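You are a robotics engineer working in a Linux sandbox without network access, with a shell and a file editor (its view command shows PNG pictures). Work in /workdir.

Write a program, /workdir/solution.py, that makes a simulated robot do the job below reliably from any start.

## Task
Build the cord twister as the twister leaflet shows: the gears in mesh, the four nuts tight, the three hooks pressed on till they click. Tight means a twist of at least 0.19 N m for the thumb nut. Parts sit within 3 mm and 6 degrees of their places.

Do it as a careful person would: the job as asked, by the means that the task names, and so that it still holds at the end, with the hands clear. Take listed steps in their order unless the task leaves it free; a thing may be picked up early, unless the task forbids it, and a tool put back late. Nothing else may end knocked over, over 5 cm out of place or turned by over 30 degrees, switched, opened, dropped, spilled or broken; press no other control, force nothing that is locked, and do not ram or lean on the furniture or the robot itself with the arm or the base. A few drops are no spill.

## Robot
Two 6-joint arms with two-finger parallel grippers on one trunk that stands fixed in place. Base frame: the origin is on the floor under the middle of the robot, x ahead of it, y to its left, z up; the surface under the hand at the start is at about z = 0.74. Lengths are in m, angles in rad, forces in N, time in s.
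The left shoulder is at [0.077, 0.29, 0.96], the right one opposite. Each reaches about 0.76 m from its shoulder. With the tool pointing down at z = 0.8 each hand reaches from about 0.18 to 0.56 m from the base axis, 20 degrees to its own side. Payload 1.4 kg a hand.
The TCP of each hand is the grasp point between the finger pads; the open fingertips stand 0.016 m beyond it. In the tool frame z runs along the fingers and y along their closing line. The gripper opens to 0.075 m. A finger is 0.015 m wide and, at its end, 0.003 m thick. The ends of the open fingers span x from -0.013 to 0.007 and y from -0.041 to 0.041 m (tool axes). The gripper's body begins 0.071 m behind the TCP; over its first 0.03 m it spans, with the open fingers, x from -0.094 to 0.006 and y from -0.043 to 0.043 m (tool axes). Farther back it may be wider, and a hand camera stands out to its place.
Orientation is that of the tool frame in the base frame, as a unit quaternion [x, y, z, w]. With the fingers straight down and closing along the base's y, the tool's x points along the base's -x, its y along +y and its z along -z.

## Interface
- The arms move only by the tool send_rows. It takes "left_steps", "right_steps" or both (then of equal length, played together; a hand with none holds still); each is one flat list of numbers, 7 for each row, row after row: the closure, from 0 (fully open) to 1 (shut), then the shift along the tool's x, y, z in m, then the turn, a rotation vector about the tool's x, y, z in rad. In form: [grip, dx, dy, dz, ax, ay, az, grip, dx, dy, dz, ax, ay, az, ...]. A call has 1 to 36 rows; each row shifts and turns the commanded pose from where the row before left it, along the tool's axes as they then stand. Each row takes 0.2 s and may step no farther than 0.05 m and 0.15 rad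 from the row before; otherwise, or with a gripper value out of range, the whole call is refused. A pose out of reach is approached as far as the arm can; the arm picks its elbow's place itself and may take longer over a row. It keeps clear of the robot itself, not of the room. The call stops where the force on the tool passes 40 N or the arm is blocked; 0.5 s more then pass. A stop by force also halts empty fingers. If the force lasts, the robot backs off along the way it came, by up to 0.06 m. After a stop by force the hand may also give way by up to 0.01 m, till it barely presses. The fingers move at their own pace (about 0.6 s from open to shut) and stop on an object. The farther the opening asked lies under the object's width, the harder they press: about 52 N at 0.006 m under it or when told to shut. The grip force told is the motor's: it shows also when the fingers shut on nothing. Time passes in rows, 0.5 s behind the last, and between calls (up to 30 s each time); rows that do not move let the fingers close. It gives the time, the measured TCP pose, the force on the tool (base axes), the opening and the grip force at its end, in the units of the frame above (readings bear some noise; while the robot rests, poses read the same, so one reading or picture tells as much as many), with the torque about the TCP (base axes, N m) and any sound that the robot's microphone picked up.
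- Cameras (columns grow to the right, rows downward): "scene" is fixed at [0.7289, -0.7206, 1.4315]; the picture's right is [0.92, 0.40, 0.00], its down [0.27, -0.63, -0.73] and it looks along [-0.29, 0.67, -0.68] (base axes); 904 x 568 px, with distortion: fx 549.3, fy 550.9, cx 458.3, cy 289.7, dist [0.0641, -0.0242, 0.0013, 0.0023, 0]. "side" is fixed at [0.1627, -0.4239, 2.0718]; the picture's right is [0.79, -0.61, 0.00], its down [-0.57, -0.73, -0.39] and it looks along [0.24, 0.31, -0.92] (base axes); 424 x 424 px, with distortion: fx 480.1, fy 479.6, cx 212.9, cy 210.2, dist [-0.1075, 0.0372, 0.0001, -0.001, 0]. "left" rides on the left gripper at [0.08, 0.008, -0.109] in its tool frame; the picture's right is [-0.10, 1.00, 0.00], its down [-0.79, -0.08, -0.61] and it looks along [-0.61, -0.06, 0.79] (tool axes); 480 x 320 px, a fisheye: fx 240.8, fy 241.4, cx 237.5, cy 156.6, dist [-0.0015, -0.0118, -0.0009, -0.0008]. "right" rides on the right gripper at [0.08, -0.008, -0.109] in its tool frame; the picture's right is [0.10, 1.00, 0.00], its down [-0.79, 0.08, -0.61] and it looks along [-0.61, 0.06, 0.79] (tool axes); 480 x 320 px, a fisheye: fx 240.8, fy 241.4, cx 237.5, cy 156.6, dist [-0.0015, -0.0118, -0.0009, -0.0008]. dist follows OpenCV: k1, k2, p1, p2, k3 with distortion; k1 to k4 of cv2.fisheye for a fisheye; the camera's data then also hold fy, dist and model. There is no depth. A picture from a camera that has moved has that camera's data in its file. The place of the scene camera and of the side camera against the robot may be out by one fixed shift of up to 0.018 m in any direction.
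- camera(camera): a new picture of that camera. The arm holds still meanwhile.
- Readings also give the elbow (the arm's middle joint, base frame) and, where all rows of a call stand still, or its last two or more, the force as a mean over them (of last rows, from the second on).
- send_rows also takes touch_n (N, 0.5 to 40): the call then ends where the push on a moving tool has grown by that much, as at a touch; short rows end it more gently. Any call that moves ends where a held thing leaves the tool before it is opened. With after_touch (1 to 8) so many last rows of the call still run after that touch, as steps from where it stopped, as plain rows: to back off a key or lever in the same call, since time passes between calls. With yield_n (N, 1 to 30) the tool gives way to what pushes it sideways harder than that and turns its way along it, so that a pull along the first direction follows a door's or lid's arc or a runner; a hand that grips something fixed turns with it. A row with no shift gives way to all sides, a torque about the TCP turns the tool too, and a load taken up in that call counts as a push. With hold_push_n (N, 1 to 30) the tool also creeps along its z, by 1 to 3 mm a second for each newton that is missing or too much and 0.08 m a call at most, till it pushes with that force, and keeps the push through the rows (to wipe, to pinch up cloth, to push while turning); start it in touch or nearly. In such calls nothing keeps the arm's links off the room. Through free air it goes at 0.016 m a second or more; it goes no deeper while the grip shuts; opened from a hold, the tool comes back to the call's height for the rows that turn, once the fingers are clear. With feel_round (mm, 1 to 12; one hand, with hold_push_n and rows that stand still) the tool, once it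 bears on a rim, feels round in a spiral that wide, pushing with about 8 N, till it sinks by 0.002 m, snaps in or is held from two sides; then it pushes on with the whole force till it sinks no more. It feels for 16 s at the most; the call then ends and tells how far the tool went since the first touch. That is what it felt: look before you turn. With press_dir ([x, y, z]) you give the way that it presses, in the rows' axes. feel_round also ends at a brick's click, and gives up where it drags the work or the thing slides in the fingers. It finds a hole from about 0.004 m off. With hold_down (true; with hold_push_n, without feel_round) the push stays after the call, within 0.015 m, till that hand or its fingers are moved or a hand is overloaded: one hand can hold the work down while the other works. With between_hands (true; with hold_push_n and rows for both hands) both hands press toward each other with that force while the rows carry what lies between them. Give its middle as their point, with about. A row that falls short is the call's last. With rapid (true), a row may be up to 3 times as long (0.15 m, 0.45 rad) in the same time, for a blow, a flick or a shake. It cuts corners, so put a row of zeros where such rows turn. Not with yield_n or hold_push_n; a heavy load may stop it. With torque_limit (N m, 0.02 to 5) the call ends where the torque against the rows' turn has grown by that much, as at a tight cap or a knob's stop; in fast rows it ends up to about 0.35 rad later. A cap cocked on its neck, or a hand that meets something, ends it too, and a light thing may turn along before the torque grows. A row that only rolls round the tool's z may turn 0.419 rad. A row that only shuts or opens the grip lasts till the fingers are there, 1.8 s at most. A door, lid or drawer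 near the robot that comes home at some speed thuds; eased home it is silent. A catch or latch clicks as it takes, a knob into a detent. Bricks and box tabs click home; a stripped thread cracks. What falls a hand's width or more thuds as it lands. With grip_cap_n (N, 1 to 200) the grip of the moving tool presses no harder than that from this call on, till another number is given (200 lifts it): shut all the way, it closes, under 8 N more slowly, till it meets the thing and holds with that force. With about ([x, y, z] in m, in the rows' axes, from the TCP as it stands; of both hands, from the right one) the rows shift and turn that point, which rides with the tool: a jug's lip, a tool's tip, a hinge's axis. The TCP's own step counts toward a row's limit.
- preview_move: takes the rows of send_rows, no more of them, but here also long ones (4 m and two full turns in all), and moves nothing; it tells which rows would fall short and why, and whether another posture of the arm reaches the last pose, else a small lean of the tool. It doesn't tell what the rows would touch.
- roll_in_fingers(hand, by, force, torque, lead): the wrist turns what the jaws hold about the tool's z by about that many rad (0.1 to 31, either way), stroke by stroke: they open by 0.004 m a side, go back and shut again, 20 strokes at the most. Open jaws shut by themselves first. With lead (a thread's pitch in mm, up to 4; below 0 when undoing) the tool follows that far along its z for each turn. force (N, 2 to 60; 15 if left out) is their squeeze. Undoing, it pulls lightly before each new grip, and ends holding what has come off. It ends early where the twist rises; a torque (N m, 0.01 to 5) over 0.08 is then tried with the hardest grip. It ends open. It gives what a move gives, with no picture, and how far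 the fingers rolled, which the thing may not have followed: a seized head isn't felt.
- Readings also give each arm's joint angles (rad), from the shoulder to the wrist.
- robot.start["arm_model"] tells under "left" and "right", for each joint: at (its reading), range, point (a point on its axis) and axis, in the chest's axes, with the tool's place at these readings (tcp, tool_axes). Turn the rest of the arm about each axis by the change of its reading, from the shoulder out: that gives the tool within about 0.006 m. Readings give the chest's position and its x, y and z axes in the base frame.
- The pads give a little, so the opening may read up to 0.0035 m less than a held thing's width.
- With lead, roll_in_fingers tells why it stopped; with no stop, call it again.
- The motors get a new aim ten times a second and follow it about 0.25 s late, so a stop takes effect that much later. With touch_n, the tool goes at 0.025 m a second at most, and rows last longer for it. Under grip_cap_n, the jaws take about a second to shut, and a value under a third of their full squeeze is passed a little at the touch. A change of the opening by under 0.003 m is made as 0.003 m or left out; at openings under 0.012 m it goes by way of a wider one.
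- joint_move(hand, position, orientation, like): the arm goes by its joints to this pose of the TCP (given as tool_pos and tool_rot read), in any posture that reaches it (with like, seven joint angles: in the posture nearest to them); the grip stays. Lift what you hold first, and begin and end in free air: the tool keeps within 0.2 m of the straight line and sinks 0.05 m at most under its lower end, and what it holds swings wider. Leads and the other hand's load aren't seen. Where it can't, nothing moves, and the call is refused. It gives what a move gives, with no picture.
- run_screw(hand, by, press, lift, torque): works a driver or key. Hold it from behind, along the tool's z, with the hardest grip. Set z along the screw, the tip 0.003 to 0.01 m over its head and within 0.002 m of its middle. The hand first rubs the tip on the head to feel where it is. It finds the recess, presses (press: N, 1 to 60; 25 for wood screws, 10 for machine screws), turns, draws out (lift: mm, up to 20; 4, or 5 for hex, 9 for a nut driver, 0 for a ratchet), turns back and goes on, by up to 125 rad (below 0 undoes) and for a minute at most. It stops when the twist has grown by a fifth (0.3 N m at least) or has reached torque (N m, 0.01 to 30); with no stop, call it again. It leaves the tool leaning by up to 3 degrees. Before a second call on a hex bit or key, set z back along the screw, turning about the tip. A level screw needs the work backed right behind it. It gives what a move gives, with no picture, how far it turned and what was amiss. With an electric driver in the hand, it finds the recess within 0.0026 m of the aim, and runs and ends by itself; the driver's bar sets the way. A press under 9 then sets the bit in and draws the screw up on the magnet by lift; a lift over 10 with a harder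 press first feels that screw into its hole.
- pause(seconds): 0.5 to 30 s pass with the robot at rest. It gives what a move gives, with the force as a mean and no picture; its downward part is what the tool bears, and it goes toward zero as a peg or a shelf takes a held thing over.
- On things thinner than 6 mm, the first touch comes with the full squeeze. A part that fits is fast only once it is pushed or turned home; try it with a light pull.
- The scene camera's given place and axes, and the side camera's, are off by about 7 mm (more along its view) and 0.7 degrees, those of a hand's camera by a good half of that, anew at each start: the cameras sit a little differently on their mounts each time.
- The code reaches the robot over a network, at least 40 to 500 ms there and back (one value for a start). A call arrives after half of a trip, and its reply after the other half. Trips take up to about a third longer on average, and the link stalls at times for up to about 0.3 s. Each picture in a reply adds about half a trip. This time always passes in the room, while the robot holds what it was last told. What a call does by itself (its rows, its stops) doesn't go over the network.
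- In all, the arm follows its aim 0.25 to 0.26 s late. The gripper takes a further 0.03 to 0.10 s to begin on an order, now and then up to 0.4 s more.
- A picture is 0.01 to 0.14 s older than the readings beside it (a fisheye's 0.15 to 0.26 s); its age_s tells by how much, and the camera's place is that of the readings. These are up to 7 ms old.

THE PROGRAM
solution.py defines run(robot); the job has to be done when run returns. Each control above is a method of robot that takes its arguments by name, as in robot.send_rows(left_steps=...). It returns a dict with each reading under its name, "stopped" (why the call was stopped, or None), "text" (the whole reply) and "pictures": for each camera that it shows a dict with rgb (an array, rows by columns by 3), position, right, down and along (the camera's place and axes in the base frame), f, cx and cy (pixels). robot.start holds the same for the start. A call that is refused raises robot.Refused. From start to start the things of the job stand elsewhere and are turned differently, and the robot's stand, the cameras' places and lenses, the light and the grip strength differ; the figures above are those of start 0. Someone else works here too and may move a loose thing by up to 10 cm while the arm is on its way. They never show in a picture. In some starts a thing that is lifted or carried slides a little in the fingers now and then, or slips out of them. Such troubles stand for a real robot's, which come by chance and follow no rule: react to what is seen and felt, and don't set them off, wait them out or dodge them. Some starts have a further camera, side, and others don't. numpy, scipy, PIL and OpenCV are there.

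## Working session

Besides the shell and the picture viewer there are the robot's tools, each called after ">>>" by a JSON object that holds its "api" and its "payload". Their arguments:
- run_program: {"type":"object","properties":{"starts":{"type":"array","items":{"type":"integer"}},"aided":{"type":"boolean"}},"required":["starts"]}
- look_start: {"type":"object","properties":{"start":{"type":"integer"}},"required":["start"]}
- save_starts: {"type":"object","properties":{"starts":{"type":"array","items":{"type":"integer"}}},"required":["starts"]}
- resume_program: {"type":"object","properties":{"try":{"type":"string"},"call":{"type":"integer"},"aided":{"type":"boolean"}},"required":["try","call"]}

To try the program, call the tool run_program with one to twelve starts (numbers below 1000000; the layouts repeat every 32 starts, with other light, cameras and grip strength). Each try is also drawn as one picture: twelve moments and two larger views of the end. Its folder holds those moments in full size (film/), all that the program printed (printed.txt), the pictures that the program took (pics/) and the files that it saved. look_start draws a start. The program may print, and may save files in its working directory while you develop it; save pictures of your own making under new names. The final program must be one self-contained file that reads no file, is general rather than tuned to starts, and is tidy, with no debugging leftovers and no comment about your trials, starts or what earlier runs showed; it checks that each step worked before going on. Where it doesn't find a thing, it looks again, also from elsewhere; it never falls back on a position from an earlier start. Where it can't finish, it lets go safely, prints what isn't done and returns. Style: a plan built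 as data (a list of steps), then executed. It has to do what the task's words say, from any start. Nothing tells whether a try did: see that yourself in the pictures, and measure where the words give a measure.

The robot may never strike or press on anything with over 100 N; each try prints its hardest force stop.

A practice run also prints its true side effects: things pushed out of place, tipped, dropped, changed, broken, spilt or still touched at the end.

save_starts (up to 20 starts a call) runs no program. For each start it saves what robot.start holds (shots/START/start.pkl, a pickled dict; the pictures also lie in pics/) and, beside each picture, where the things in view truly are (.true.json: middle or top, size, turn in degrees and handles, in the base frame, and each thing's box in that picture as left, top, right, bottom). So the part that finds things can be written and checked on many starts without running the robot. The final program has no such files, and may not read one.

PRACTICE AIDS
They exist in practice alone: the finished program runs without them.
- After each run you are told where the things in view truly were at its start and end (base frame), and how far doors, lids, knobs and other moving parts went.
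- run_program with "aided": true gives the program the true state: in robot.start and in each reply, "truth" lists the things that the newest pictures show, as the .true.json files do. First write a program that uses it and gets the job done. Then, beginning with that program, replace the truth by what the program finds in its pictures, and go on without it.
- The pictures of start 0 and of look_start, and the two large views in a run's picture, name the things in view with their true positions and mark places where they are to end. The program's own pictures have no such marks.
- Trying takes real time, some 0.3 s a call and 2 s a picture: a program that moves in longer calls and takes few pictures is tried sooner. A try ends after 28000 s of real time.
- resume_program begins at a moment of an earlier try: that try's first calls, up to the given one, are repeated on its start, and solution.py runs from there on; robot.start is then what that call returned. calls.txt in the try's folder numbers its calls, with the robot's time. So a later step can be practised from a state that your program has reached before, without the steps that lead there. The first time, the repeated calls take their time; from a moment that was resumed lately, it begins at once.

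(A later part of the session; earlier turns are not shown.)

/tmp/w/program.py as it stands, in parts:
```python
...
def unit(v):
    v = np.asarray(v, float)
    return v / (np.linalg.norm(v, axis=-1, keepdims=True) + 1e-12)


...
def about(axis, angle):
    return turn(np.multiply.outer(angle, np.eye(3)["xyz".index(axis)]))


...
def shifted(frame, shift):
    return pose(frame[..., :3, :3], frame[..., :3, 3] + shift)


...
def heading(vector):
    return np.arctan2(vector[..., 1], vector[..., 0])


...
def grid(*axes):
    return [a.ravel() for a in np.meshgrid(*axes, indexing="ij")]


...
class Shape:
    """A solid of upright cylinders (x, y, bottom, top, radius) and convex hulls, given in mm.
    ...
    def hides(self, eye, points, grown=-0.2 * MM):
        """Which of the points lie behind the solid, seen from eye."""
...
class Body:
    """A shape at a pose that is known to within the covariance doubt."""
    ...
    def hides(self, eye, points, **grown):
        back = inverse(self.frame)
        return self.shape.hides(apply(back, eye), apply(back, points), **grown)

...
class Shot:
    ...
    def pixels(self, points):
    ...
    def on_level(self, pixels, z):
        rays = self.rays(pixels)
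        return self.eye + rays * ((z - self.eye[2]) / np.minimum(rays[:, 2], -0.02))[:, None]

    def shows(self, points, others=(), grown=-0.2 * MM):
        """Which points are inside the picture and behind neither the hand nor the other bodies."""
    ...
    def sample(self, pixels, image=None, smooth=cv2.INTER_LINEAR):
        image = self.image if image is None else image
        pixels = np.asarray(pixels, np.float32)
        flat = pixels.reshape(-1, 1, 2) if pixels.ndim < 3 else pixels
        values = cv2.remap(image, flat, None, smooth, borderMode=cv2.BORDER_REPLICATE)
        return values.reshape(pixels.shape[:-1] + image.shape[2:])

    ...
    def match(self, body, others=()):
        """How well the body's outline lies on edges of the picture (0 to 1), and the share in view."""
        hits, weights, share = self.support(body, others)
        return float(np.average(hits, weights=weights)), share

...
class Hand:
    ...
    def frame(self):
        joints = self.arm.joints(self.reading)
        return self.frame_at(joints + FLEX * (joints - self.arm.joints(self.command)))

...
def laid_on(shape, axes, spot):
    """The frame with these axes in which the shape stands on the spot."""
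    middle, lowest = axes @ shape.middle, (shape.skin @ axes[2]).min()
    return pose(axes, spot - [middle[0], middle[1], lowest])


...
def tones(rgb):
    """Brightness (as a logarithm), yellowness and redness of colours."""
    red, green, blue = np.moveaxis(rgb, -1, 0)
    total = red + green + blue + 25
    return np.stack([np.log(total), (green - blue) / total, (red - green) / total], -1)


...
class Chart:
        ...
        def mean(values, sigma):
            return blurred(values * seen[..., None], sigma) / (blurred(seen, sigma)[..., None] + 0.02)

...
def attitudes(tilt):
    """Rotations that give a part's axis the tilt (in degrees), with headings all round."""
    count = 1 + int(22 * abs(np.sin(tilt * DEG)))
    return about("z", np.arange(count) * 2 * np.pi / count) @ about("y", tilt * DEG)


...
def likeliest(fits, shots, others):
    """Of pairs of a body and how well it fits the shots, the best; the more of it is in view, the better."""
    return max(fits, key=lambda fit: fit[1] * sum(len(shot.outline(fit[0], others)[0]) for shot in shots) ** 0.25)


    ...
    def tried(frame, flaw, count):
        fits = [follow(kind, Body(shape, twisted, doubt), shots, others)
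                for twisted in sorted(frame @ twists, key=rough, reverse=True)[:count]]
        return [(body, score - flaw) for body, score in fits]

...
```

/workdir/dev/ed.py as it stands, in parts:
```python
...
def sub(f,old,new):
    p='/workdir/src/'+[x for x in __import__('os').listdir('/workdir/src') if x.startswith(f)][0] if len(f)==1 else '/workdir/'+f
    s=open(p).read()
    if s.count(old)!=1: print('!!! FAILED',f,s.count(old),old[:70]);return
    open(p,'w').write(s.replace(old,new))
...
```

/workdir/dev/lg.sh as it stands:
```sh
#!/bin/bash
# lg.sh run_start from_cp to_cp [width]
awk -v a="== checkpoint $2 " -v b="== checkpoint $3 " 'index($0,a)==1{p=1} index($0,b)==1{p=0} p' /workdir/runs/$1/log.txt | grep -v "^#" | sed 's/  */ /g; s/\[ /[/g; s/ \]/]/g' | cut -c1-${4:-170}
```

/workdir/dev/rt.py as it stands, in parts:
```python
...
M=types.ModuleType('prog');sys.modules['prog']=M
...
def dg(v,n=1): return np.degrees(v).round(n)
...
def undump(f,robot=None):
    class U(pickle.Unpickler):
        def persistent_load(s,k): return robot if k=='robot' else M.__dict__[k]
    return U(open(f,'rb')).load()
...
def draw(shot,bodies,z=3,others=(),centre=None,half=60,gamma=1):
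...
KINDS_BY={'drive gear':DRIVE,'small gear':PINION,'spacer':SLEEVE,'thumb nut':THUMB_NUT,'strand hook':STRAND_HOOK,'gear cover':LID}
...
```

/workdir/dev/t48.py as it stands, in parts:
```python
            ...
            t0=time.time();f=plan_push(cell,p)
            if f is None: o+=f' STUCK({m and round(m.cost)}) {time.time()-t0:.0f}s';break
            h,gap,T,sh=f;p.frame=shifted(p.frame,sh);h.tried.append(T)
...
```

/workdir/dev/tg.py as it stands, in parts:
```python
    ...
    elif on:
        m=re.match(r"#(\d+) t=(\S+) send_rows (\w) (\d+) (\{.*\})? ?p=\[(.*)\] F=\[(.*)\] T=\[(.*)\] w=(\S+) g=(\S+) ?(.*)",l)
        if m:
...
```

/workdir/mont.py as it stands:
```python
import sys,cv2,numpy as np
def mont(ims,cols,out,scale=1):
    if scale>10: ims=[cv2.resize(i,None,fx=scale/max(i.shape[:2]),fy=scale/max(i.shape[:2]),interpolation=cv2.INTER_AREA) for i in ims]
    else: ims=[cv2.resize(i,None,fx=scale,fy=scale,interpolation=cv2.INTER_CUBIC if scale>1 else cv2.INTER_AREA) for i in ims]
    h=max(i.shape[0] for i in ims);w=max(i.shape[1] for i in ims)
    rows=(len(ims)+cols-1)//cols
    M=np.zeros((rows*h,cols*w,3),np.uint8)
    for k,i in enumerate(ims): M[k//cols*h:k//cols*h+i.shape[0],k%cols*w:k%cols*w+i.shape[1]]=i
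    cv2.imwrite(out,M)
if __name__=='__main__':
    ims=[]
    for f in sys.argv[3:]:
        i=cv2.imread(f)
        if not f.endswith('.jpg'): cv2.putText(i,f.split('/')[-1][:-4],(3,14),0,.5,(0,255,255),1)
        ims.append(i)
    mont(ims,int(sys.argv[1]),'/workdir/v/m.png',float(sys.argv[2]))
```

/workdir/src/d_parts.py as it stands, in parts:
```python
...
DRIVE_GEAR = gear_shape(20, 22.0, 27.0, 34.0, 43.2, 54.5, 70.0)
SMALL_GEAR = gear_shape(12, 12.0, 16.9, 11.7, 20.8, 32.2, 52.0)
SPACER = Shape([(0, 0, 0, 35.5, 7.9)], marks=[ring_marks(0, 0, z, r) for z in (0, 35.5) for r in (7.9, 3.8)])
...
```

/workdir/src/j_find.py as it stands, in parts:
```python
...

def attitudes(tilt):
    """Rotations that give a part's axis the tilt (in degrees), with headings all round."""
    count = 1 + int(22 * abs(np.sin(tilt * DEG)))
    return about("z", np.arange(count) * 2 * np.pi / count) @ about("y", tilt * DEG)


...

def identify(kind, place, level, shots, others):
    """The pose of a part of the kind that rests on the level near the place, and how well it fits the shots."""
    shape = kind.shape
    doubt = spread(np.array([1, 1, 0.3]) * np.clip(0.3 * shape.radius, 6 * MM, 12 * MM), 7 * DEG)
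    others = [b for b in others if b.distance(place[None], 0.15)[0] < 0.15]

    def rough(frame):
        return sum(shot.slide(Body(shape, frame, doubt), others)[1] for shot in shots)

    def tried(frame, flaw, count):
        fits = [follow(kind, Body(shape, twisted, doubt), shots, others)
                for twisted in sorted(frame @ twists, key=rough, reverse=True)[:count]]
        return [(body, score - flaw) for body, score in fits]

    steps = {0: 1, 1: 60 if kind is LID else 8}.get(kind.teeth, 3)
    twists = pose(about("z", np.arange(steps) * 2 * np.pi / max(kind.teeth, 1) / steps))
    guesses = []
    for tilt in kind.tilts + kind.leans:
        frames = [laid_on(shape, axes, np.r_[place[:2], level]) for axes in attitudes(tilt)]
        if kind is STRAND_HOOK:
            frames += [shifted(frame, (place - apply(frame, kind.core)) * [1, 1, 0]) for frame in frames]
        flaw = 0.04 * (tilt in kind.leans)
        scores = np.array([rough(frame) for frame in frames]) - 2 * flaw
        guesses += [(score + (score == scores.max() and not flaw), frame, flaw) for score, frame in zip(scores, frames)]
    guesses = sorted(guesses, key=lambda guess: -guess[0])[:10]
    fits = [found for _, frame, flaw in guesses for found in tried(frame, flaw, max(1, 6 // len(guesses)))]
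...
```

```bash
cd /workdir; dev/lg.sh 034_start44 22 23e 128 | grep -v "track\|EASE" | head -48
```

```text
== checkpoint 22 call 1125 press hook 3 on real 2594 cpu 144 MB 511
 PLAN hook at [465. 238. 756.] spots 0 0.1s -> left cost 2.4 w 17 tilt 50>-40 final True to [469. -20. 821.]
 INSPECT ov177 sc 0.56 sh 0.78 moved [-0.9 0. -0.7]mm [1.4 -0.1 -1.7]deg at [-5.7 0. 19.1] tilt 89.6 TRUE [0. -0. 2.] tilt 89 ya
 INSPECT ov178 sc 0.50 sh 0.78 moved [0.2 -0. 0.4]mm [0.7 0.2 -1.]deg at [-5.6 -0. 19.5] tilt 0.7 TRUE [2. -2. 1.] tilt 0 yaw 0.
 SIGHT [0.4 0.9 1.8]mm [-0.2 0. -0.2]deg [0.1 0.2 0.4]
 LINED [0.2 -1.5 20.4]mm [-0.1 0.1 0.1]deg
 TAP hook blocked free [1. -0.5 0.9] [-0.1 0.1 0.1] end [0.3 1.7 -4.8] tilt -40
 ENTER True [-1.5 0. -4.7]mm [0.1 0. -0.3]deg F [1.1 -0.4 -0.4]
 CLICK False [-1.3 0.4 3.9]mm [1. -0.6 -0.8]deg
 INSPECT ov179 sc 0.51 sh 0.77 moved [0.2 -0. 0.4]mm [0.5 0.3 -0.6]deg at [-5.4 -0. 19.9] tilt 0.5 TRUE [1. -3. 0.] tilt 1 yaw 0
 SIGHT [1.4 1.7 2.2]mm [-0.2 0. -0.2]deg [0.1 0.2 0.4]
 LINED [-0.3 1. 19.8]mm [0.3 -0.1 0.1]deg
 TAP hook blocked free [-0.2 0.2 0.1] [0.2 -0.2 -0.1] end [-0.3 0.4 -4.5] tilt -39
 ENTER False [1.3 -1.2 -2.6]mm [0.6 -0.7 -0.2]deg F [-0.1 -0.1 3.]
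 INSPECT ov180 sc 0.52 sh 0.77 moved [-0. -0. 0.3]mm [0.5 0.3 -0.6]deg at [-5.4 -0. 20.3] tilt 0.5 TRUE [1. -3. 1.] tilt 1 yaw 0
 SIGHT [1. 1.5 1.6]mm [-0.2 0. -0.1]deg [0.1 0.2 0.4]
 LINED [0. -0.4 20.3]mm [-0.1 0. -0.2]deg
 TAP hook blocked free [0.2 0.1 -0.8] [-0.3 -0. -0.1] end [0.5 -1.3 -4.3] tilt -39
 ENTER True [-2.7 -1.6 -5.2]mm [-0.4 1.6 -0.1]deg F [-1.1 0.7 -0.2]
 CLICK False [-1.3 0.4 2.2]mm [0.3 1.4 -0.3]deg
 INSPECT ov181 sc 0.53 sh 0.76 moved [0. -0. 0.3]mm [0.3 0.2 -0.3]deg at [-5.4 -0. 20.5] tilt 0.5 TRUE [1. -3. 1.] tilt 1 yaw 0.
 SIGHT [0.9 0.8 2.3]mm [-0.2 -0. -0.2]deg [0.1 0.2 0.4]
 LINED [0.4 0.3 19.8]mm [-0.2 0.1 -0.]deg
 TAP hook blocked free [0.4 0.7 -0.7] [-0.4 -0.1 0.] end [0.7 -0.2 -5.1] tilt -39
 ENTER False [2.6 -0.8 -3.6]mm [-0.1 -0.7 0.1]deg F [-0.4 0.1 2.7]
 INSPECT ov182 sc 0.54 sh 0.76 moved [-0.1 -0. 0.2]mm [0.4 0.1 -0.6]deg at [-5.5 -0.1 20.8] tilt 0.7 TRUE [2. -1. 2.] tilt 0 yaw
 SIGHT [0.4 0.2 2.1]mm [-0.2 0. -0.2]deg [0.1 0.2 0.4]
 LINED [0.5 -0.2 21.5]mm [-0. -0.3 -0.]deg
 TAP hook IN free [-0.4 0.5 -1.] [-0.1 -0.2 0.1] end [0.7 0.6 -6.] tilt -39
 ENTER True [0.7 0.6 -4.5]mm [0.2 -0.3 0.2]deg F [0.1 -1.1 1.5]
 CLICK False [-1.3 1.4 2.6]mm [0.4 -1.6 0.1]deg
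 INSPECT ov183 sc 0.57 sh 0.75 moved [-0. -0. 0.2]mm [0.2 0.1 -0.3]deg at [-5.5 -0.1 20.9] tilt 0.9 TRUE [-0. -4. 1.] tilt 0 yaw
 SIGHT [1.7 1.8 2.4]mm [-0.3 0. -0.1]deg [0.1 0.2 0.4]
 LINED [-1.1 -0.9 20.6]mm [-0.3 0.2 -0.2]deg
 TAP hook blocked free [0.3 -0.5 0.1] [-0.5 0.2 -0.1] end [1.9 1.3 -5.2] tilt -39
 ENTER False [0.6 0.9 -4.]mm [0. -0.2 -0.]deg F [-1.2 0.8 3.5]
 INSPECT ov184 sc 0.54 sh 0.75 moved [-0. 0. 0.1]mm [0.4 0. -0.5]deg at [-5.5 -0. 21.] tilt 0.5 TRUE [1. -2. 2.] tilt 1 yaw 1.0
 SIGHT [0.7 0.3 2.1]mm [-0.2 0. -0.2]deg [0.1 0.2 0.4]
 LINED [-1. -0.3 19.8]mm [-0.3 0.2 0.2]deg
 TAP hook blocked free [-0.5 0.1 -0.4] [-0.1 0.2 0.2] end [1.7 0.8 -6.] tilt -39
 ENTER False [3.2 -0.1 -3.6]mm [0.3 -1.2 0.4]deg F [-0.9 0.3 2.8]
 INSPECT ov185 sc 0.56 sh 0.75 moved [-0.1 0. 0.1]mm [0.1 0.1 -0.1]deg at [-5.6 -0. 21.2] tilt 0.3 TRUE [2. -1. 1.] tilt 1 yaw 1
 SIGHT [-0.1 -0.6 2.2]mm [-0.2 0. -0.3]deg [0.1 0.2 0.4]
 LINED [0.7 0.1 19.9]mm [0.1 0.2 0.3]deg
 TAP hook blocked free [-0.2 0. 0.8] [-0. 0.3 0.1] end [1.1 0.5 -5.4] tilt -39
 ENTER False [1.9 0.1 -3.9]mm [0.4 -0.4 0.2]deg F [-0.9 -0.6 2.4]
 INSPECT ov186 sc 0.55 sh 0.75 moved [-0. 0. 0.1]mm [0.2 0.1 -0.3]deg at [-5.7 -0. 21.3] tilt 0.5 TRUE [0. -3. 2.] tilt 1 yaw 1.
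 SIGHT [1.6 1.7 2.2]mm [-0.2 0. -0.2]deg [0.1 0.2 0.4]
```

```bash
cd /workdir; dev/lg.sh 034_start44 12 13 128 | grep -v "track" | head -32; dev/lg.sh 034_start49 12 13 128 | grep  "TAP\|SIGHT\|INSPECT\|PLAN" | head -22
```

```text
== checkpoint 12 call 459 set nut 1 on real 812 cpu 89 MB 473
 PLAN thumb nut at [383. 138. 755.] spots 0 0.2s -> left cost 0.6 w 25 tilt 20>20 final True to [547. 74. 824.]
 INSPECT ov97 sc 0.67 sh 0.66 moved [0.5 -0.1 0.3]mm [-0.2 -0.9 -0.4]deg at [5. -0.1 20.7] tilt 0.4 TRUE [1. -3. 3.] tilt 1 yaw 
!!! set nut 1 on: the left hand did not get to its place: stopped in row 5 (left hand): the held thing left the tool; the comman
 IDENT ov[98, 99] thumb nut at [426. 95. 753.] asked [429. 114. 756.] sc 0.40 tilt 52.0 head -97.0 2.9s TRUE [-37. 35. 2.] tilt 
 IDENT ov[100, 101, 102] thumb nut at [431. 97. 743.] asked [426. 95. 756.] sc 0.44 tilt 118.0 head 90.0 3.9s TRUE [-42. 33. 12.
 PLAN thumb nut at [431. 97. 743.] spots 0 0.0s -> None
 PLAN thumb nut at [652. -255. 752.] spots 0 0.0s -> None
 PLAN thumb nut at [277. -280. 751.] spots 0 0.4s -> None
 PLAN thumb nut at [543. -375. 747.] spots 0 0.2s -> right cost 0.9 w 25 tilt 40>40 final True to [547. 74. 824.]
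 INSPECT ov106 sc 0.70 sh 0.71 moved [0.2 -0.1 0.2]mm [2.3 0.7 2.8]deg at [7.5 -0.1 17.6] tilt 0.8 TRUE [3. 1. 1.] tilt 0 yaw -1
 INSPECT ov107 sc 0.67 sh 0.70 moved [0. -0. 0.]mm [-0.6 0.1 -0.8]deg at [7.5 -0.1 17.6] tilt 0.5 TRUE [2. -0. -1.] tilt 0 yaw -
 SIGHT [1.4 0.5 1.7]mm [0.2 -0.2 -0.1]deg [0.2 0.2 0.2]
 LINED [0.6 -0.3 24.5]mm [-0.7 0.6 0.2]deg
 TAP thumb nut blocked free [-0.1 -0.3 0.2] [-0.8 0.8 0.3] end [2.3 1. -2.1] tilt 41
 EASE F [0.6 -0.2 7.7] axis [-0.2 0.1] z [551. 75.7 833.2]
 ENTER True [7.4 3.3 -5.]mm [0.2 -0.4 -0.]deg F [1. 1.4 0.1]
 SLID False [8.3 3.7 8.6]mm [0.5 -0.8 -0.1]deg rest 6.2
 INSPECT ov108 sc 0.62 sh 0.73 moved [0. -0. -0.]mm [-1. 0.1 -1.3]deg at [7.5 -0.1 17.6] tilt 0.5 TRUE [2. -0. -2.] tilt 1 yaw -
 SIGHT [1.3 0.7 2.2]mm [0.3 -0.3 -0.1]deg [0.2 0.2 0.2]
 INSPECT ov109 sc 0.67 sh 0.73 moved [0. -0. -0.]mm [-0.1 0. -0.2]deg at [7.6 -0.1 17.5] tilt 0.3 TRUE [2. -1. -2.] tilt 0 yaw -
 SIGHT [1. 1.1 2.2]mm [0.3 -0.2 -0.]deg [0.2 0.2 0.2]
 LINED [-0. -1. 24.8]mm [-0.6 0.5 0.1]deg
 TAP thumb nut blocked free [0. 0. -0.5] [-0.4 0.4 0.] end [1.4 1. -2.9] tilt 41
 EASE F [0.3 -0.5 8.7] axis [-0.1 0.1] z [549.2 75.4 832.6]
 ENTER True [7.3 3.4 -6.]mm [0.4 -0.8 -0.3]deg F [-1.8 -0.6 2.2]
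 SLID False [8. 4.6 7.4]mm [0.8 -1.3 -0.2]deg rest 6.2
 INSPECT ov110 sc 0.61 sh 0.73 moved [0. -0. -0.1]mm [-0.2 0.1 -0.4]deg at [7.6 -0.1 17.5] tilt 0.4 TRUE [2. -0. -2.] tilt 1 yaw
 SIGHT [1.6 0.7 1.9]mm [0.3 -0.3 -0.]deg [0.2 0.2 0.2]
 LINED [-0.7 -1.1 25.9]mm [-0.2 0.3 -0.1]deg
 TAP thumb nut blocked free [0.1 -0.5 -1.] [-0.1 0.1 -0.2] end [2.5 1.8 -2.7] tilt 42
 EASE F [-0.8 -0.1 10.6] axis [-0.9 -0.8] z [550.8 77.5 832.3]
 PLAN thumb nut at [380. 70. 755.] spots 0 0.2s -> left cost 0.9 w 25 tilt 35>35 final True to [610. 67. 824.]
 INSPECT ov108 sc 0.77 sh 0.69 moved [0.6 0. 0.5]mm [0.3 1.1 0.5]deg at [6.9 0. 18.9] tilt 1.7 TRUE [-10. 5. 1.] tilt 1 yaw 174.
 INSPECT ov109 sc 0.72 sh 0.68 moved [0.1 -0. -0.1]mm [0.2 -0. 0.3]deg at [7. 0. 18.8] tilt 0.6 TRUE [-12. 5. 1.] tilt 1 yaw -16
 SIGHT [0.7 0.8 0.2]mm [-0.3 -0.2 -0.1]deg [0.2 0.2 0.2]
 INSPECT ov110 sc 0.75 sh 0.69 moved [0.1 -0. -0.1]mm [0.1 -0.1 0.1]deg at [7.1 0. 18.7] tilt 0.9 TRUE [-12. 4. 1.] tilt 2 yaw -
 SIGHT [1.4 2.6 0.4]mm [-0.3 -0.3 -0.]deg [0.2 0.2 0.2]
 TAP thumb nut blocked free [0. 0.2 -0.7] [0.2 0.1 0.3] end [1.7 -0.9 -2.3] tilt 36
 INSPECT ov111 sc 0.57 sh 0.65 moved [0.2 -0. 0.]mm [-1.3 0.2 -1.9]deg at [7.2 -0. 18.7] tilt 0.2 TRUE [-13. 4. 0.] tilt 3 yaw -
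 SIGHT [1.4 2.4 1.]mm [-0.4 -0.3 -0.]deg [0.2 0.2 0.2]
 TAP thumb nut blocked free [-0.8 -0.1 0.2] [0.3 0.5 0.1] end [3.1 -0.5 -3.4] tilt 37
 INSPECT ov112 sc 0.58 sh 0.65 moved [0.1 -0. -0.]mm [0. 0.2 -0.]deg at [7.3 -0. 18.7] tilt 0.3 TRUE [-13. 5. -0.] tilt 3 yaw -1
 SIGHT [1.2 2. 0.7]mm [-0.2 -0.4 -0.1]deg [0.2 0.2 0.2]
 TAP thumb nut blocked free [-0.3 0.2 1.8] [0. 0.5 0.1] end [1.6 -1. -3.3] tilt 37
 INSPECT ov113 sc 0.55 sh 0.65 moved [0.1 0. -0.]mm [-0. 0.1 -0.1]deg at [7.4 -0. 18.6] tilt 0.5 TRUE [-13. 4. 0.] tilt 3 yaw -1
 SIGHT [1.1 1.7 1.1]mm [-0.3 -0.3 -0.1]deg [0.2 0.2 0.2]
 TAP thumb nut blocked free [0.4 0.3 1.5] [-0.2 0.4 0.3] end [1.7 -1.5 -3.3] tilt 37
 INSPECT ov114 sc 0.54 sh 0.66 moved [0. 0. -0.1]mm [0.2 0.1 0.3]deg at [7.4 0. 18.5] tilt 0.3 TRUE [-12. 4. -0.] tilt 3 yaw -17
 SIGHT [1.1 1.6 0.9]mm [-0.2 -0.4 -0.1]deg [0.2 0.2 0.2]
 TAP thumb nut blocked free [-0.3 0.3 -0.7] [0.1 0.1 -0.2] end [1.8 -0.8 -2.9] tilt 37
 INSPECT ov115 sc 0.58 sh 0.69 moved [0.1 0. -0.]mm [0.2 0.2 0.3]deg at [7.5 0. 18.5] tilt 0.1 TRUE [-12. 4. 0.] tilt 2 yaw -176
 SIGHT [0.9 1.5 1.]mm [-0.4 -0.3 -0.1]deg [0.2 0.2 0.2]
 TAP thumb nut IN free [-0.6 0.4 -0.4] [0.5 0.2 -0.2] end [0.3 -0.1 -7.5] tilt 37
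```

```bash
cd /workdir; cat dev/off.py; cat dev/t54.py; grep "IDENT.*drive" runs/034_start48/log.txt | sed 's/  */ /g' | cut -c1-150 | head -12; ls runs/034_start48/id | tr '\n' ' '; nproc
```

```text
import os;os.makedirs('/tmp/w',exist_ok=True);os.chdir('/tmp/w')
exec(open('/workdir/dev/rt.py').read())
def upright_crop(s,c,half,n=200,gamma=.75):
    w=unit(c-s.eye);r=unit(np.cross(w,UP));d=np.cross(w,r)
    xs=np.linspace(-half,half,n);Y,X=np.meshgrid(xs,xs,indexing='ij')
    im=s.sample(s.pixels(c+X[...,None]*r+Y[...,None]*d),s.rgb,cv2.INTER_CUBIC)[:,:,::-1].copy()
    im=(255*(im/255.)**gamma).astype(np.uint8)
    cv2.putText(im,'%d'%np.degrees(np.arcsin(-w[2])),(2,12),0,.4,(0,255,255));return im
exec(open('/workdir/dev/off.py').read())
import re
part=int(sys.argv[1])
fs=sorted(glob.glob('/workdir/runs/033_*/id/*.pkl'))
for f in fs[part::2]:
    kind,place,level,shots,others,T=undump(f)
    n=int(f[-7:-4]);old=[l for l in open(f.split('/id/')[0]+'/log.txt') if f'IDENT ov[{n},' in l][0]
    if kind is not STRAND_HOOK and n%8: continue
    b,sc=M.identify(kind,place,level,shots,others)
    T=[t for t in T if KINDS_BY.get(t['name']) is kind]
    d=min([np.linalg.norm(np.array(t['centre'])-b.middle) for t in T]+[9])
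    print(f.split('_')[1][5:-4].replace('/id/',':'),kind.name[-4:],re.search(r'sc (\S+)',old)[1],f'{sc:.2f} d{d*1e3:.0f}',flush=True)
 IDENT ov[2, 3] drive gear at [562. 391. 770.] asked [532. 422. 778.] sc 0.00 tilt 51.0 head -4.0 6.6s TRUE [-106. -0. 1.] tilt 54 yaw 30.0
 IDENT ov[63, 64] drive gear at [448. 397. 778.] asked [441. 397. 778.] sc 0.24 tilt 115.0 head 136.0 7.4s TRUE [ 8. -6. -7.] tilt 54 yaw 30.0
 IDENT ov[65, 66, 67] drive gear at [439. 396. 774.] asked [448. 397. 778.] sc 0.15 tilt 54.0 head 75.0 11.5s TRUE [17. -5. -3.] tilt 54 yaw 30.0
 IDENT ov[68, 69] drive gear at [430. 363. 772.] asked [437. 395. 778.] sc 0.26 tilt 61.0 head 90.0 7.9s TRUE [26. 28. -1.] tilt 54 yaw 30.0
 IDENT ov[70, 71, 72] drive gear at [425. 361. 776.] asked [430. 363. 778.] sc 0.19 tilt 61.0 head 89.0 11.5s TRUE [31. 30. -5.] tilt 54 yaw 30.0
 IDENT ov[73, 74] drive gear at [439. 400. 768.] asked [437. 399. 778.] sc 0.21 tilt 60.0 head -128.0 6.9s TRUE [17. -9. 3.] tilt 54 yaw 30.0
 IDENT ov[75, 76, 77] drive gear at [447. 395. 767.] asked [439. 400. 778.] sc 0.16 tilt 56.0 head 66.0 10.3s TRUE [ 9. -4. 4.] tilt 54 yaw 30.0
 IDENT ov[78, 79] drive gear at [430. 419. 774.] asked [443. 399. 778.] sc 0.16 tilt 54.0 head 64.0 7.1s TRUE [ 26. -28. -3.] tilt 54 yaw 30.0
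 IDENT ov[80, 81] drive gear at [441. 398. 779.] asked [437. 399. 778.] sc 0.22 tilt 67.0 head -52.0 7.9s TRUE [15. -7. -8.] tilt 54 yaw 30.0
 IDENT ov[82, 83, 84] drive gear at [436. 400. 770.] asked [441. 398. 778.] sc 0.17 tilt 133.0 head 128.0 12.0s TRUE [20. -9. 1.] tilt 54 yaw 30.0
 IDENT ov[85, 86] drive gear at [459. 379. 781.] asked [437. 397. 778.] sc 0.19 tilt 59.0 head 17.0 7.3s TRUE [ -3. 12. -10.] tilt 54 yaw 30.0
 IDENT ov[87, 88, 89] drive gear at [456. 373. 769.] asked [459. 379. 778.] sc 0.21 tilt 53.0 head -40.0 11.0s TRUE [ 0. 18. 2.] tilt 54 yaw 30.0
000.pkl 002.pkl 004.pkl 006.pkl 008.pkl 010.pkl 012.pkl 014.pkl 016.pkl 018.pkl 020.pkl 022.pkl 024.pkl 026.pkl 028.pkl 031.pkl 033.pkl 036.pkl 038.pkl 041.pkl 043.pkl 045.pkl 048.pkl 050.pkl 053.pkl 055.pkl 058.pkl 060.pkl 063.pkl 065.pkl 068.pkl 070.pkl 073.pkl 075.pkl 078.pkl 080.pkl 082.pkl 085.pkl 087.pkl 090.pkl 092.pkl 094.pkl 097.pkl 099.pkl 102.pkl 104.pkl 107.pkl 109.pkl 112.pkl 114.pkl 2
```

```bash
cd /workdir; grep "IDENT" runs/034_start48/log.txt | grep -v drive | sed 's/  */ /g; s/asked.*sc/sc/' | cut -c1-130 | head -8; cat > dev/t55.py <<'E'
exec(open('/workdir/dev/off.py').read())
ims=[]
for n in (63,68,80):
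    kind,place,level,shots,others,T=undump(f'/workdir/runs/034_start48/id/{n:03d}.pkl')
    t=[t for t in T if t['name']=='drive gear'][0]
    for s in shots:
        im=draw(s,[],4,centre=np.array(t['centre']),half=50,gamma=.75);ims.append(im)
for k,im in enumerate(ims): cv2.imwrite(f'/tmp/w/a{k}.jpg',im)
print(t)
E
python dev/t55.py; python mont.py 6 260 /tmp/w/a[0-5].jpg
```

```text
 IDENT ov[0, 1] cover at [512. -56. 771.] sc 0.80 tilt 0.0 head 173.0 1.9s TRUE [10. -1. 4.] tilt 0 yaw -90.0
 IDENT ov[4, 5] small gear at [452. 344. 801.] sc 0.72 tilt 0.0 head -179.0 3.5s TRUE [13. -4. -1.] tilt 0 yaw -90.0
 IDENT ov[6, 7] small gear at [392. 343. 801.] sc 0.74 tilt 0.0 head -179.0 3.3s TRUE [13. -3. -1.] tilt 0 yaw -90.0
 IDENT ov[8, 9] small gear at [332. 343. 800.] sc 0.74 tilt 1.0 head -111.0 3.5s TRUE [13. -3. -0.] tilt 0 yaw -90.0
 IDENT ov[10, 11] thumb nut at [439. 49. 752.] sc 0.84 tilt 4.0 head -42.0 1.8s TRUE [9. 1. 3.] tilt 0 yaw -66.0
 IDENT ov[12, 13] thumb nut at [601. -48. 757.] sc 0.84 tilt 5.0 head -11.0 2.5s TRUE [ 8. 0. -2.] tilt 0 yaw 114.0
 IDENT ov[14, 15] thumb nut at [ 342. -176. 749.] sc 0.83 tilt 12.0 head -76.0 1.9s TRUE [10. 8. -1.] tilt 12 yaw -150.0
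 IDENT ov[16, 17] thumb nut at [282. -5. 753.] sc 0.86 tilt 4.0 head -19.0 2.2s TRUE [9. 3. 2.] tilt 0 yaw -173.0
{'name': 'drive gear', 'centre': [0.456, 0.391, 0.771], 'size': [0.054, 0.054, 0.07], 'yaw': 30.0, 'tilt': 54, 'foot_top_z': [0.728, 0.813]}
```

View /workdir/v/m.png

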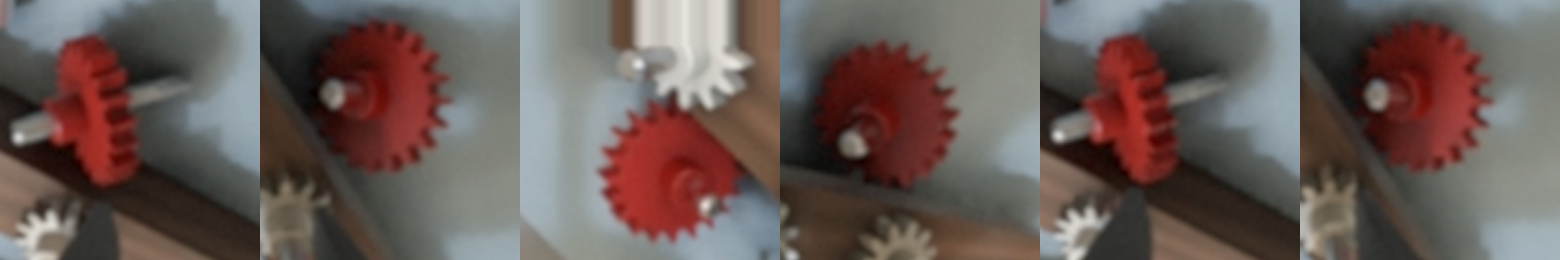

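```bash
cd /workdir; mkdir -p bak/06 && cp src/*.py bak/06/; cat dev/ed.py; cat > /tmp/e1.py <<'E'
exec(open('/workdir/dev/ed.py').read())
sub('j_find','''def identify(kind, place, level, shots, others):''','''def red_outlines(place, level, shots, others):
    """Frames of the drive gear on the level whose outline is most like the red patch near the place."""
    frames = [[laid_on(DRIVE_GEAR, axes, np.r_[place[:2], level]) for axes in attitudes(tilt, 60)]
              for tilt in DRIVE.tilts + DRIVE.leans]
    views = []
    for shot in shots:
        across = about("z", heading(place - shot.eye))[:, 1]
        offsets = np.stack(grid(*[np.arange(-54, 55, 3) * MM] * 2), -1)
        points = place + offsets @ [across, np.cross(across, unit(place - shot.eye))]
        points = points[shot.shows(points, [body for body in others if body.shape is not MAT])]
        red = tones(shot.sample(shot.pixels(points)))[:, 2] > 0.24 if len(points) else []
        if np.sum(red) > 10:
            views.append((shot, 2 * points - shot.eye, red))

    def covering(frame):
        overlap, shifts = 0, [np.zeros(3)] * (not views)
        for shot, behind, red in views:
            shifts.append(np.zeros(3))
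            for _ in range(3):
                covered = Body(DRIVE_DISC, shifted(frame, shifts[-1])).hides(shot.eye, behind)
                if covered.any():
                    seen, due = shot.on_level(shot.pixels([behind[red].mean(0), behind[covered].mean(0)]), place[2])
                    shifts[-1] = shifts[-1] + seen - due
            overlap += (red & covered).sum() / (red | covered).sum()
        return overlap, shifted(frame, np.mean(shifts, 0))

    peaks = []
    for ring in frames:
        found = [covering(frame) for frame in ring]
        peaks += [found[k] for k in range(len(ring)) if found[k][0] >= max(found[k - 1][0], found[k + 1 - len(ring)][0])]
    return [frame for _, frame in sorted(peaks, key=lambda peak: -peak[0])[:5]]


def identify(kind, place, level, shots, others):''')
sub('j_find','''def attitudes(tilt):
    """Rotations that give a part's axis the tilt (in degrees), with headings all round."""
    count = 1 + int(22 * abs(np.sin(tilt * DEG)))''','''def attitudes(tilt, fineness=22):
    """Rotations that give a part's axis the tilt (in degrees), with headings all round."""
    count = 1 + int(fineness * abs(np.sin(tilt * DEG)))''')
sub('j_find','''    guesses = []
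    for tilt in kind.tilts + kind.leans:''','''    if kind is DRIVE:
        fits = [found for frame in red_outlines(place, level, shots, others) for found in tried(frame, 0, 2)]
        return likeliest(fits, shots, others)
    guesses = []
    for tilt in kind.tilts + kind.leans:''')
sub('d_parts','''SMALL_GEAR = gear''','''DRIVE_DISC = Shape([(0, 0, 34, 43.2, 25.5), (0, 0, 43.2, 54.5, 7.9)])
SMALL_GEAR = gear''')
E
python /tmp/e1.py; cat > dev/t56.py <<'E'
exec(open('/workdir/dev/off.py').read())
import re
part=int(sys.argv[1]);jobs=[]
for lg in sorted(glob.glob('/workdir/runs/03[34]_*/log.txt')):
    for l in open(lg):
        m=re.match(r'  IDENT ov\[(\d+),.*\] %s at .* sc (\S+)'%sys.argv[2],l)
        if m: jobs.append((lg[:-7]+'id/%03d.pkl'%int(m[1]),m[2]))
for f,old in jobs[part::2]:
    kind,place,level,shots,others,T=undump(f);t0=time.time()
    b,sc=M.identify(kind,place,level,shots,others)
    T=[t for t in T if KINDS_BY.get(t['name']) is kind]
    t=min(T,key=lambda t:np.linalg.norm(np.array(t['centre'])-b.middle)) if T else None
    print(f.split('_')[1][5:-4].replace('/id/',':'),old,f'>{sc:.2f}',t and f"d{np.linalg.norm(np.array(t['centre'])-b.middle)*1e3:.0f} t{dg(np.arccos(b.frame[2,2]),0):.0f}/{t['tilt']}",f'{time.time()-t0:.0f}s',end=' | ',flush=True)
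E
(python dev/t56.py 0 'drive gear' > /tmp/o0 &  python dev/t56.py 1 'drive gear' > /tmp/o1; wait); cat /tmp/o0 /tmp/o1
```

```text
import sys
def sub(f,old,new):
    p='/workdir/src/'+[x for x in __import__('os').listdir('/workdir/src') if x.startswith(f)][0] if len(f)==1 else '/workdir/'+f
    s=open(p).read()
    if s.count(old)!=1: print('!!! FAILED',f,s.count(old),old[:70]);return
    open(p,'w').write(s.replace(old,new))
def cut(f,start,end,new):
    p='/workdir/src/'+[x for x in __import__('os').listdir('/workdir/src') if x.startswith(f)][0] if len(f)==1 else '/workdir/'+f
    s=open(p).read()
    if s.count(start)!=1: print('!!! FAILED',f,s.count(start),start[:70]);return
    i=s.index(start);j=s.index(end,i+1) if end else len(s)
    open(p,'w').write(s[:i]+new+s[j:])
1:002 0.00 >0.00 d77 t51/54 5s | 1:037 0.49 >0.53 d8 t53/54 8s | 19:002 0.69 >0.71 d3 t1/0 4s | 24:002 0.65 >0.68 d6 t0/0 4s | 28:002 0.69 >0.72 d6 t1/0 4s | 30:002 0.66 >0.68 d7 t0/0 4s | 39:002 0.21 >0.21 d27 t53/54 6s | 39:066 0.21 >0.21 d32 t62/54 6s | 39:071 0.19 >0.19 d16 t56/54 6s | 39:103 0.62 >0.62 d7 t53/54 5s | 44:002 0.67 >0.67 d4 t0/0 4s | 46:002 0.72 >0.72 d3 t0/0 4s | 48:063 0.24 >0.24 d12 t115/54 6s | 48:068 0.26 >0.26 d38 t61/54 6s | 48:073 0.21 >0.21 d20 t60/54 6s | 48:078 0.16 >0.16 d39 t54/54 6s | 48:082 0.17 >0.17 d22 t133/54 9s | 48:087 0.21 >0.21 d18 t53/54 9s | 48:092 0.20 >0.20 d41 t63/54 6s | 48:097 0.18 >0.18 d23 t129/54 6s | 48:102 0.29 >0.29 d38 t62/54 7s | 48:107 0.21 >0.21 d22 t133/54 6s | 48:112 0.27 >0.27 d37 t118/54 6s | 49:002 0.71 >0.71 d16 t1/0 4s | 1:035 0.32 >0.49 d8 t54/54 5s | 15:002 0.70 >0.73 d4 t0/0 4s | 21:002 0.69 >0.71 d7 t1/0 4s | 27:002 0.69 >0.71 d4 t1/0 4s | 3:002 0.72 >0.75 d3 t1/0 4s | 32:002 0.71 >0.71 d3 t0/0 4s | 39:004 0.20 >0.20 d27 t48/54 8s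 | 39:068 0.22 >0.22 d38 t106/54 8s | 39:073 0.55 >0.55 d4 t53/54 9s | 42:002 0.64 >0.64 d8 t1/0 4s | 45:002 0.74 >0.74 d12 t1/0 4s | 48:002 0.00 >0.00 d106 t51/54 6s | 48:065 0.15 >0.15 d18 t54/54 9s | 48:070 0.19 >0.19 d43 t61/54 10s | 48:075 0.16 >0.16 d11 t56/54 9s | 48:080 0.22 >0.22 d19 t67/54 6s | 48:085 0.19 >0.19 d16 t59/54 6s | 48:090 0.16 >0.16 d28 t131/54 6s | 48:094 0.19 >0.19 d51 t63/54 9s | 48:099 0.24 >0.24 d22 t135/54 7s | 48:104 0.23 >0.23 d38 t127/54 10s | 48:109 0.18 >0.18 d18 t61/54 9s | 48:114 0.17 >0.17 d37 t118/54 9s | 58:002 0.72 >0.72 d9 t1/0 4s | Traceback (most recent call last):
  File "/tmp/e1.py", line 2, in <module>
    sub('j_find','''def identify(kind, place, level, shots, others):''','''def red_outlines(place, level, shots, others):
    ~~~^^^^^^^^^^^^^^^^^^^^^^^^^^^^^^^^^^^^^^^^^^^^^^^^^^^^^^^^^^^^^^^^^^^^^^^^^^^^^^^^^^^^^^^^^^^^^^^^^^^^^^^^^^^^^^^^^^
        """Frames of the drive gear on the level whose outline is most like the red patch near the place."""
        ^^^^^^^^^^^^^^^^^^^^^^^^^^^^^^^^^^^^^^^^^^^^^^^^^^^^^^^^^^^^^^^^^^^^^^^^^^^^^^^^^^^^^^^^^^^^^^^^^^^^
    ...<30 lines>...
    
    
    def identify(kind, place, level, shots, others):''')
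    ^^^^^^^^^^^^^^^^^^^^^^^^^^^^^^^^^^^^^^^^^^^^^^^^^^^^
  File "<string>", line 4, in sub
FileNotFoundError: [Errno 2] No such file or directory: '/workdir/j_find'
```

```bash
cd /workdir; sed -i "s/if len(f)==1 else/if '.' not in f else/" dev/ed.py; python /tmp/e1.py && (python dev/t56.py 0 'drive gear' > /tmp/o0 &  python dev/t56.py 1 'drive gear' > /tmp/o1; wait); cat /tmp/o0 /tmp/o1
```

```text
1:002 0.00 >0.28 d18 t72/54 2s | 1:037 0.49 >0.53 d8 t53/54 5s | 19:002 0.69 >0.71 d3 t1/0 3s | 24:002 0.65 >0.68 d6 t0/0 3s | 28:002 0.69 >0.72 d6 t1/0 3s | 30:002 0.66 >0.68 d7 t0/0 3s | 39:002 0.21 >0.50 d5 t53/54 3s | 39:066 0.21 >0.47 d4 t54/54 3s | 39:071 0.19 >0.52 d4 t54/54 3s | 39:103 0.62 >0.62 d8 t53/54 3s | 44:002 0.67 >0.66 d4 t0/0 3s | 46:002 0.72 >0.72 d3 t0/0 3s | 48:063 0.24 >0.47 d15 t54/54 4s | 48:068 0.26 >0.37 d18 t126/54 3s | 48:073 0.21 >0.50 d16 t54/54 3s | 48:078 0.16 >0.41 d13 t55/54 3s | 48:082 0.17 >0.48 d15 t53/54 5s | 48:087 0.21 >0.44 d14 t54/54 5s | 48:092 0.20 >0.48 d14 t54/54 4s | 48:097 0.18 >0.48 d15 t54/54 4s | 48:102 0.29 >0.38 d14 t53/54 4s | 48:107 0.21 >0.48 d15 t54/54 4s | 48:112 0.27 >0.38 d14 t54/54 4s | 49:002 0.71 >0.73 d16 t1/0 3s | 1:035 0.32 >0.50 d8 t54/54 3s | 15:002 0.70 >0.73 d4 t0/0 3s | 21:002 0.69 >0.71 d7 t1/0 3s | 27:002 0.69 >0.71 d4 t1/0 3s | 3:002 0.72 >0.75 d3 t1/0 3s | 32:002 0.71 >0.71 d3 t1/0 3s | 39:004 0.20 >0.55 d4 t53/54 5s | 39:068 0.22 >0.52 d3 t54/54 5s | 39:073 0.55 >0.54 d4 t53/54 5s | 42:002 0.64 >0.64 d8 t1/0 3s | 45:002 0.74 >0.74 d12 t1/0 3s | 48:002 0.00 >0.00 d81 t3/54 3s | 48:065 0.15 >0.48 d15 t54/54 5s | 48:070 0.19 >0.44 d14 t54/54 5s | 48:075 0.16 >0.50 d15 t54/54 5s | 48:080 0.22 >0.47 d15 t54/54 3s | 48:085 0.19 >0.36 d18 t126/54 4s | 48:090 0.16 >0.48 d15 t55/54 4s | 48:094 0.19 >0.50 d15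 t54/54 6s | 48:099 0.24 >0.49 d15 t54/54 6s | 48:104 0.23 >0.44 d15 t54/54 5s | 48:109 0.18 >0.48 d15 t54/54 6s | 48:114 0.17 >0.44 d15 t54/54 5s | 58:002 0.72 >0.72 d9 t1/0 3s | 
```

```bash
cd /workdir; sed -i 's/for found in tried(frame, 0, 2)\]$/for found in tried(frame, -0.06, 2)]/' src/j_find.py; grep -n "0.06, 2" src/j_find.py; dev/lg.sh 034_start44 18 19 150 | grep -v "track\|EASE\|SIGHT\|INSPECT\|LINED\|ENTER" | head -24; python mont.py 5 260 runs/034_start44/ov/{098,099,100,101,102}.jpg
```

```text
192:        fits = [found for frame in red_outlines(place, level, shots, others) for found in tried(frame, -0.06, 2)]
== checkpoint 18 call 868 set nut 4 on real 2014 cpu 119 MB 511
 PLAN thumb nut at [431. 97. 743.] spots 0 0.0s -> None
 PLAN thumb nut at [431. 97. 743.] spots 1 0.1s -> None
 PUSH thumb nut at [-58. 82. -35.] 3s right gap 0 tilt 51.0 q [56. 69. 55. 35. -47. 51.] by [-9. -5. 0.]
 IDENT ov[142, 143] thumb nut at [400. 74. 771.] asked [422. 92. 786.] sc 0.47 tilt 63.0 head 0.0 3.4s TRUE [-11. 56. -16.] tilt 0 yaw -15.0
 IDENT ov[144, 145, 146] thumb nut at [415. 86. 769.] asked [400. 74. 786.] sc 0.29 tilt 4.0 head -108.0 4.7s TRUE [-26. 44. -14.] tilt 0 yaw -15.0
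 IDENT ov[147, 148] thumb nut at [386. 131. 753.] asked [386. 131. 756.] sc 0.87 tilt 6.0 head -58.0 2.2s TRUE [3. -1. 2.] tilt 0 yaw -15.0
 PLAN thumb nut at [386. 131. 755.] spots 0 0.2s -> left cost 0.6 w 25 tilt 15>15 final True to [431. -43. 824.]
 TAP thumb nut blocked free [0.2 0.1 -0.8] [-0.2 -0.1 -0.1] end [0.3 -0. -3.2] tilt 15
 SLID False [-30.6 30.4 2.2]mm [7.9 8.5 0.3]deg rest 6.2
 TAP thumb nut blocked free [0.8 -0.2 1.9] [-0.2 -0.2 -0.1] end [0. -0.5 -3.6] tilt 15
 TAP thumb nut blocked free [0.4 -0. -0.3] [0.1 0.2 -0.1] end [-0.9 0.2 -3.] tilt 15
 TAP thumb nut blocked free [0.8 -1. 2.3] [-0.1 0. 0.2] end [-0.5 0.5 -3.2] tilt 15
 TAP thumb nut blocked free [0.3 -0.3 -0.2] [0.1 0. 0.1] end [-0.7 -0.1 -3.1] tilt 15
 SLID False [-31.1 20.3 2.8]mm [6. 9.3 -0.1]deg rest 6.2
 TAP thumb nut blocked free [1. -0.7 0.8] [0. 0. -0.1] end [-0.3 0.2 -3.3] tilt 15
 SLID True [-0.4 -2.4 4.9]mm [-0. 0.4 0.1]deg rest 6.2
 GAUGE ov159 thumb nut True h 5.8 sc 0.75/ 0.55 TRUE [2. -0. 1.] tilt 0 yaw -28.0
```

View /workdir/v/m.png

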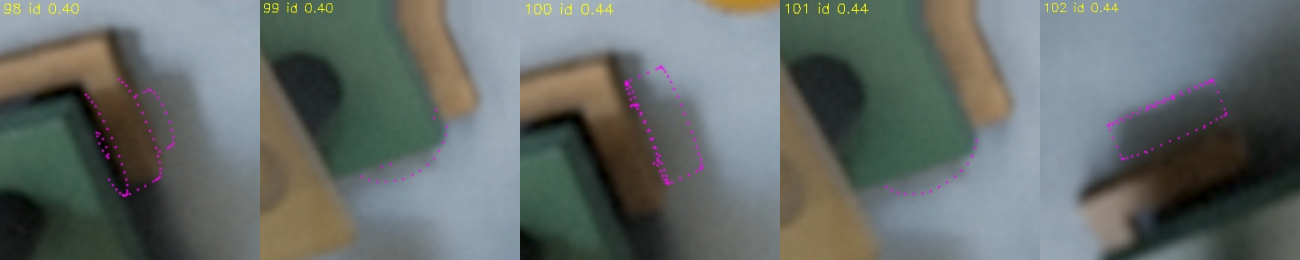

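```bash
cd /workdir; awk '/^== checkpoint 18 /{p=1} /^== checkpoint 19 /{p=0} p' runs/034_start44/log.txt | sed 's/  */ /g; s/send_rows //; s/'"'"'//g; s/ g=[0-9.]*//' | cut -c1-150 | awk '/TAP/{n++} n==1' | head -16; cat > dev/t57.py <<'E'
import re,glob,collections,numpy as np
S=collections.defaultdict(list)
for lg in sorted(glob.glob('/workdir/runs/03[34]_*/log.txt')):
    R=[]
    for l in open(lg):
        m=re.match(r'  IDENT ov\[(\d+),.*\] (.*?) at .* sc (\S+) tilt (\S+) .*TRUE \[(.*)\] tilt (\d+)',l)
        if m: R.append((m[2],float(m[3]),np.array(m[5].split(),float),lg.split('/')[3][4:]+':'+m[1],float(m[4]),float(m[6])))
    if not R: continue
    off=np.median([r[2] for r in R if r[1]>.55],0)
    for k,sc,d,n,t,tt in R:
        ok=np.linalg.norm(d-off)<13 and (abs(t-tt)<20 or k=='spacer')
        S[k,ok].append((sc,n))
for k in sorted(S):
    v=sorted(S[k],reverse=not k[1]);print(k,len(v),' '.join(f'{a}({b[5:]})' for a,b in v[:9]),'med',np.median([a for a,_ in v]))
E
python dev/t57.py
```

```text
 TAP thumb nut blocked free [ 0.2 0.1 -0.8] [-0.2 -0.1 -0.1] end [ 0.3 -0. -3.2] tilt 15
#919 t=1820.2 l 4 p=[433.6 -61.4 858.4] F=[-2.1, 2.6, 0.6] T=[-0.01, -0.04, 0.0] w=22.1 
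#920 t=1822.8 l 9 p=[398. -22.8 845.8] F=[1.3, 0.1, -0.7] T=[-0.03, 0.0, 0.02] w=22.1 
 EASE F [ 1.3 0.1 -0.7] axis [ 8.1 -7.6] z [399. -7.7 822. ]
#921 t=1824.1 l 3 p=[397.9 -23.6 846.6] F=[-0.8, 1.2, -0.9] T=[0.02, -0.04, 0.0] w=22.1 
 ENTER True [-32.6 33. -9.8]mm [7.7 8.2 0.4]deg F [-0.8 1.2 -0.9]
#922 t=1825.5 l 3 p=[396.9 -23.3 843.7] F=[1.7, -0.6, 0.4] T=[0.01, -0.01, 0.02] w=22.1 
 SLID False [-30.6 30.4 2.2]mm [7.9 8.5 0.3]deg rest 6.2
#923 t=1828.3 l 10 p=[427.4 -52.5 869.3] F=[1.7, -1.7, -1.1] T=[0.0, 0.01, 0.02] w=22.1 
#924 camera left
 INSPECT ov154 sc 0.78 sh 0.62 moved [ 0.1 -0. -0.1]mm [ 0. 0. -0.1]deg at [ 2.5 -0.2 21.7] tilt 0.3 TRUE [2. 1. 2.] tilt 1 yaw -28.0
 SIGHT [-0.2 -0. 0.9]mm [-0.3 -0.1 -0.3]deg [0.2 0.1 0.3]
#925 t=1830.2 l 3 p=[427.3 -54.9 872. ] F=[-0.5, 1.2, -0.9] T=[0.04, -0.05, 0.03] w=22.1 
 LINED [ 0.9 -0.1 26.6]mm [-0.2 -0.2 -0.1]deg
#926 t=1831.5 l 3 p=[427.3 -55.3 869.9] F=[1.0, -0.2, -0.3] T=[-0.03, 0.0, 0.0] w=22.1 
#927 t=1832.9 l 3 p=[427.2 -54.6 866.9] F=[0.1, -0.4, -0.7] T=[-0.02, -0.03, -0.04] w=22.1 
('cover', np.False_) 42 0.4(58:172) 0.4(58:167) 0.4(58:127) 0.39(58:209) 0.39(58:152) 0.39(58:147) 0.39(58:132) 0.38(58:192) 0.37(58:212) med 0.32
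('cover', True) 18 0.76(28:0) 0.77(49:0) 0.78(42:0) 0.79(27:0) 0.79(39:0) 0.79(44:0) 0.8(19:0) 0.8(45:0) 0.8(48:0) med 0.805
('drive gear', np.False_) 25 0.29(48:102) 0.27(48:112) 0.26(48:68) 0.24(48:99) 0.24(48:63) 0.23(48:104) 0.22(39:68) 0.21(48:87) 0.21(48:107) med 0.2
('drive gear', True) 23 0.15(48:65) 0.16(48:75) 0.21(48:73) 0.22(48:80) 0.32(1:35) 0.49(1:37) 0.55(39:73) 0.62(39:103) 0.64(42:2) med 0.67
('hook', np.False_) 66 0.68(28:32) 0.48(19:30) 0.47(39:31) 0.42(19:33) 0.41(39:61) 0.41(39:53) 0.41(1:32) 0.41(15:41) 0.4(15:53) med 0.3
('hook', True) 84 0.34(27:28) 0.37(39:36) 0.38(42:163) 0.43(46:45) 0.44(48:26) 0.45(27:49) 0.45(42:165) 0.46(45:155) 0.46(48:33) med 0.555
('small gear', True) 55 0.67(21:8) 0.69(21:6) 0.7(21:4) 0.71(42:4) 0.71(42:6) 0.71(42:8) 0.72(39:7) 0.72(44:8) 0.72(48:4) med 0.78
('spacer', np.False_) 2 0.53(21:26) 0.35(21:24) med 0.44
('spacer', True) 72 0.64(3:24) 0.67(21:22) 0.7(49:24) 0.72(48:22) 0.76(27:24) 0.77(19:24) 0.79(48:20) 0.8(19:18) 0.81(46:24) med 0.885
('thumb nut', np.False_) 9 0.73(39:187) 0.49(39:199) 0.47(44:142) 0.44(44:100) 0.43(39:204) 0.4(44:98) 0.36(39:202) 0.29(44:144) 0.0(44:33) med 0.43
('thumb nut', True) 92 0.59(21:16) 0.61(30:16) 0.61(44:16) 0.63(24:16) 0.72(45:127) 0.74(24:14) 0.75(39:15) 0.75(3:54) 0.75(45:124) med 0.83
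```

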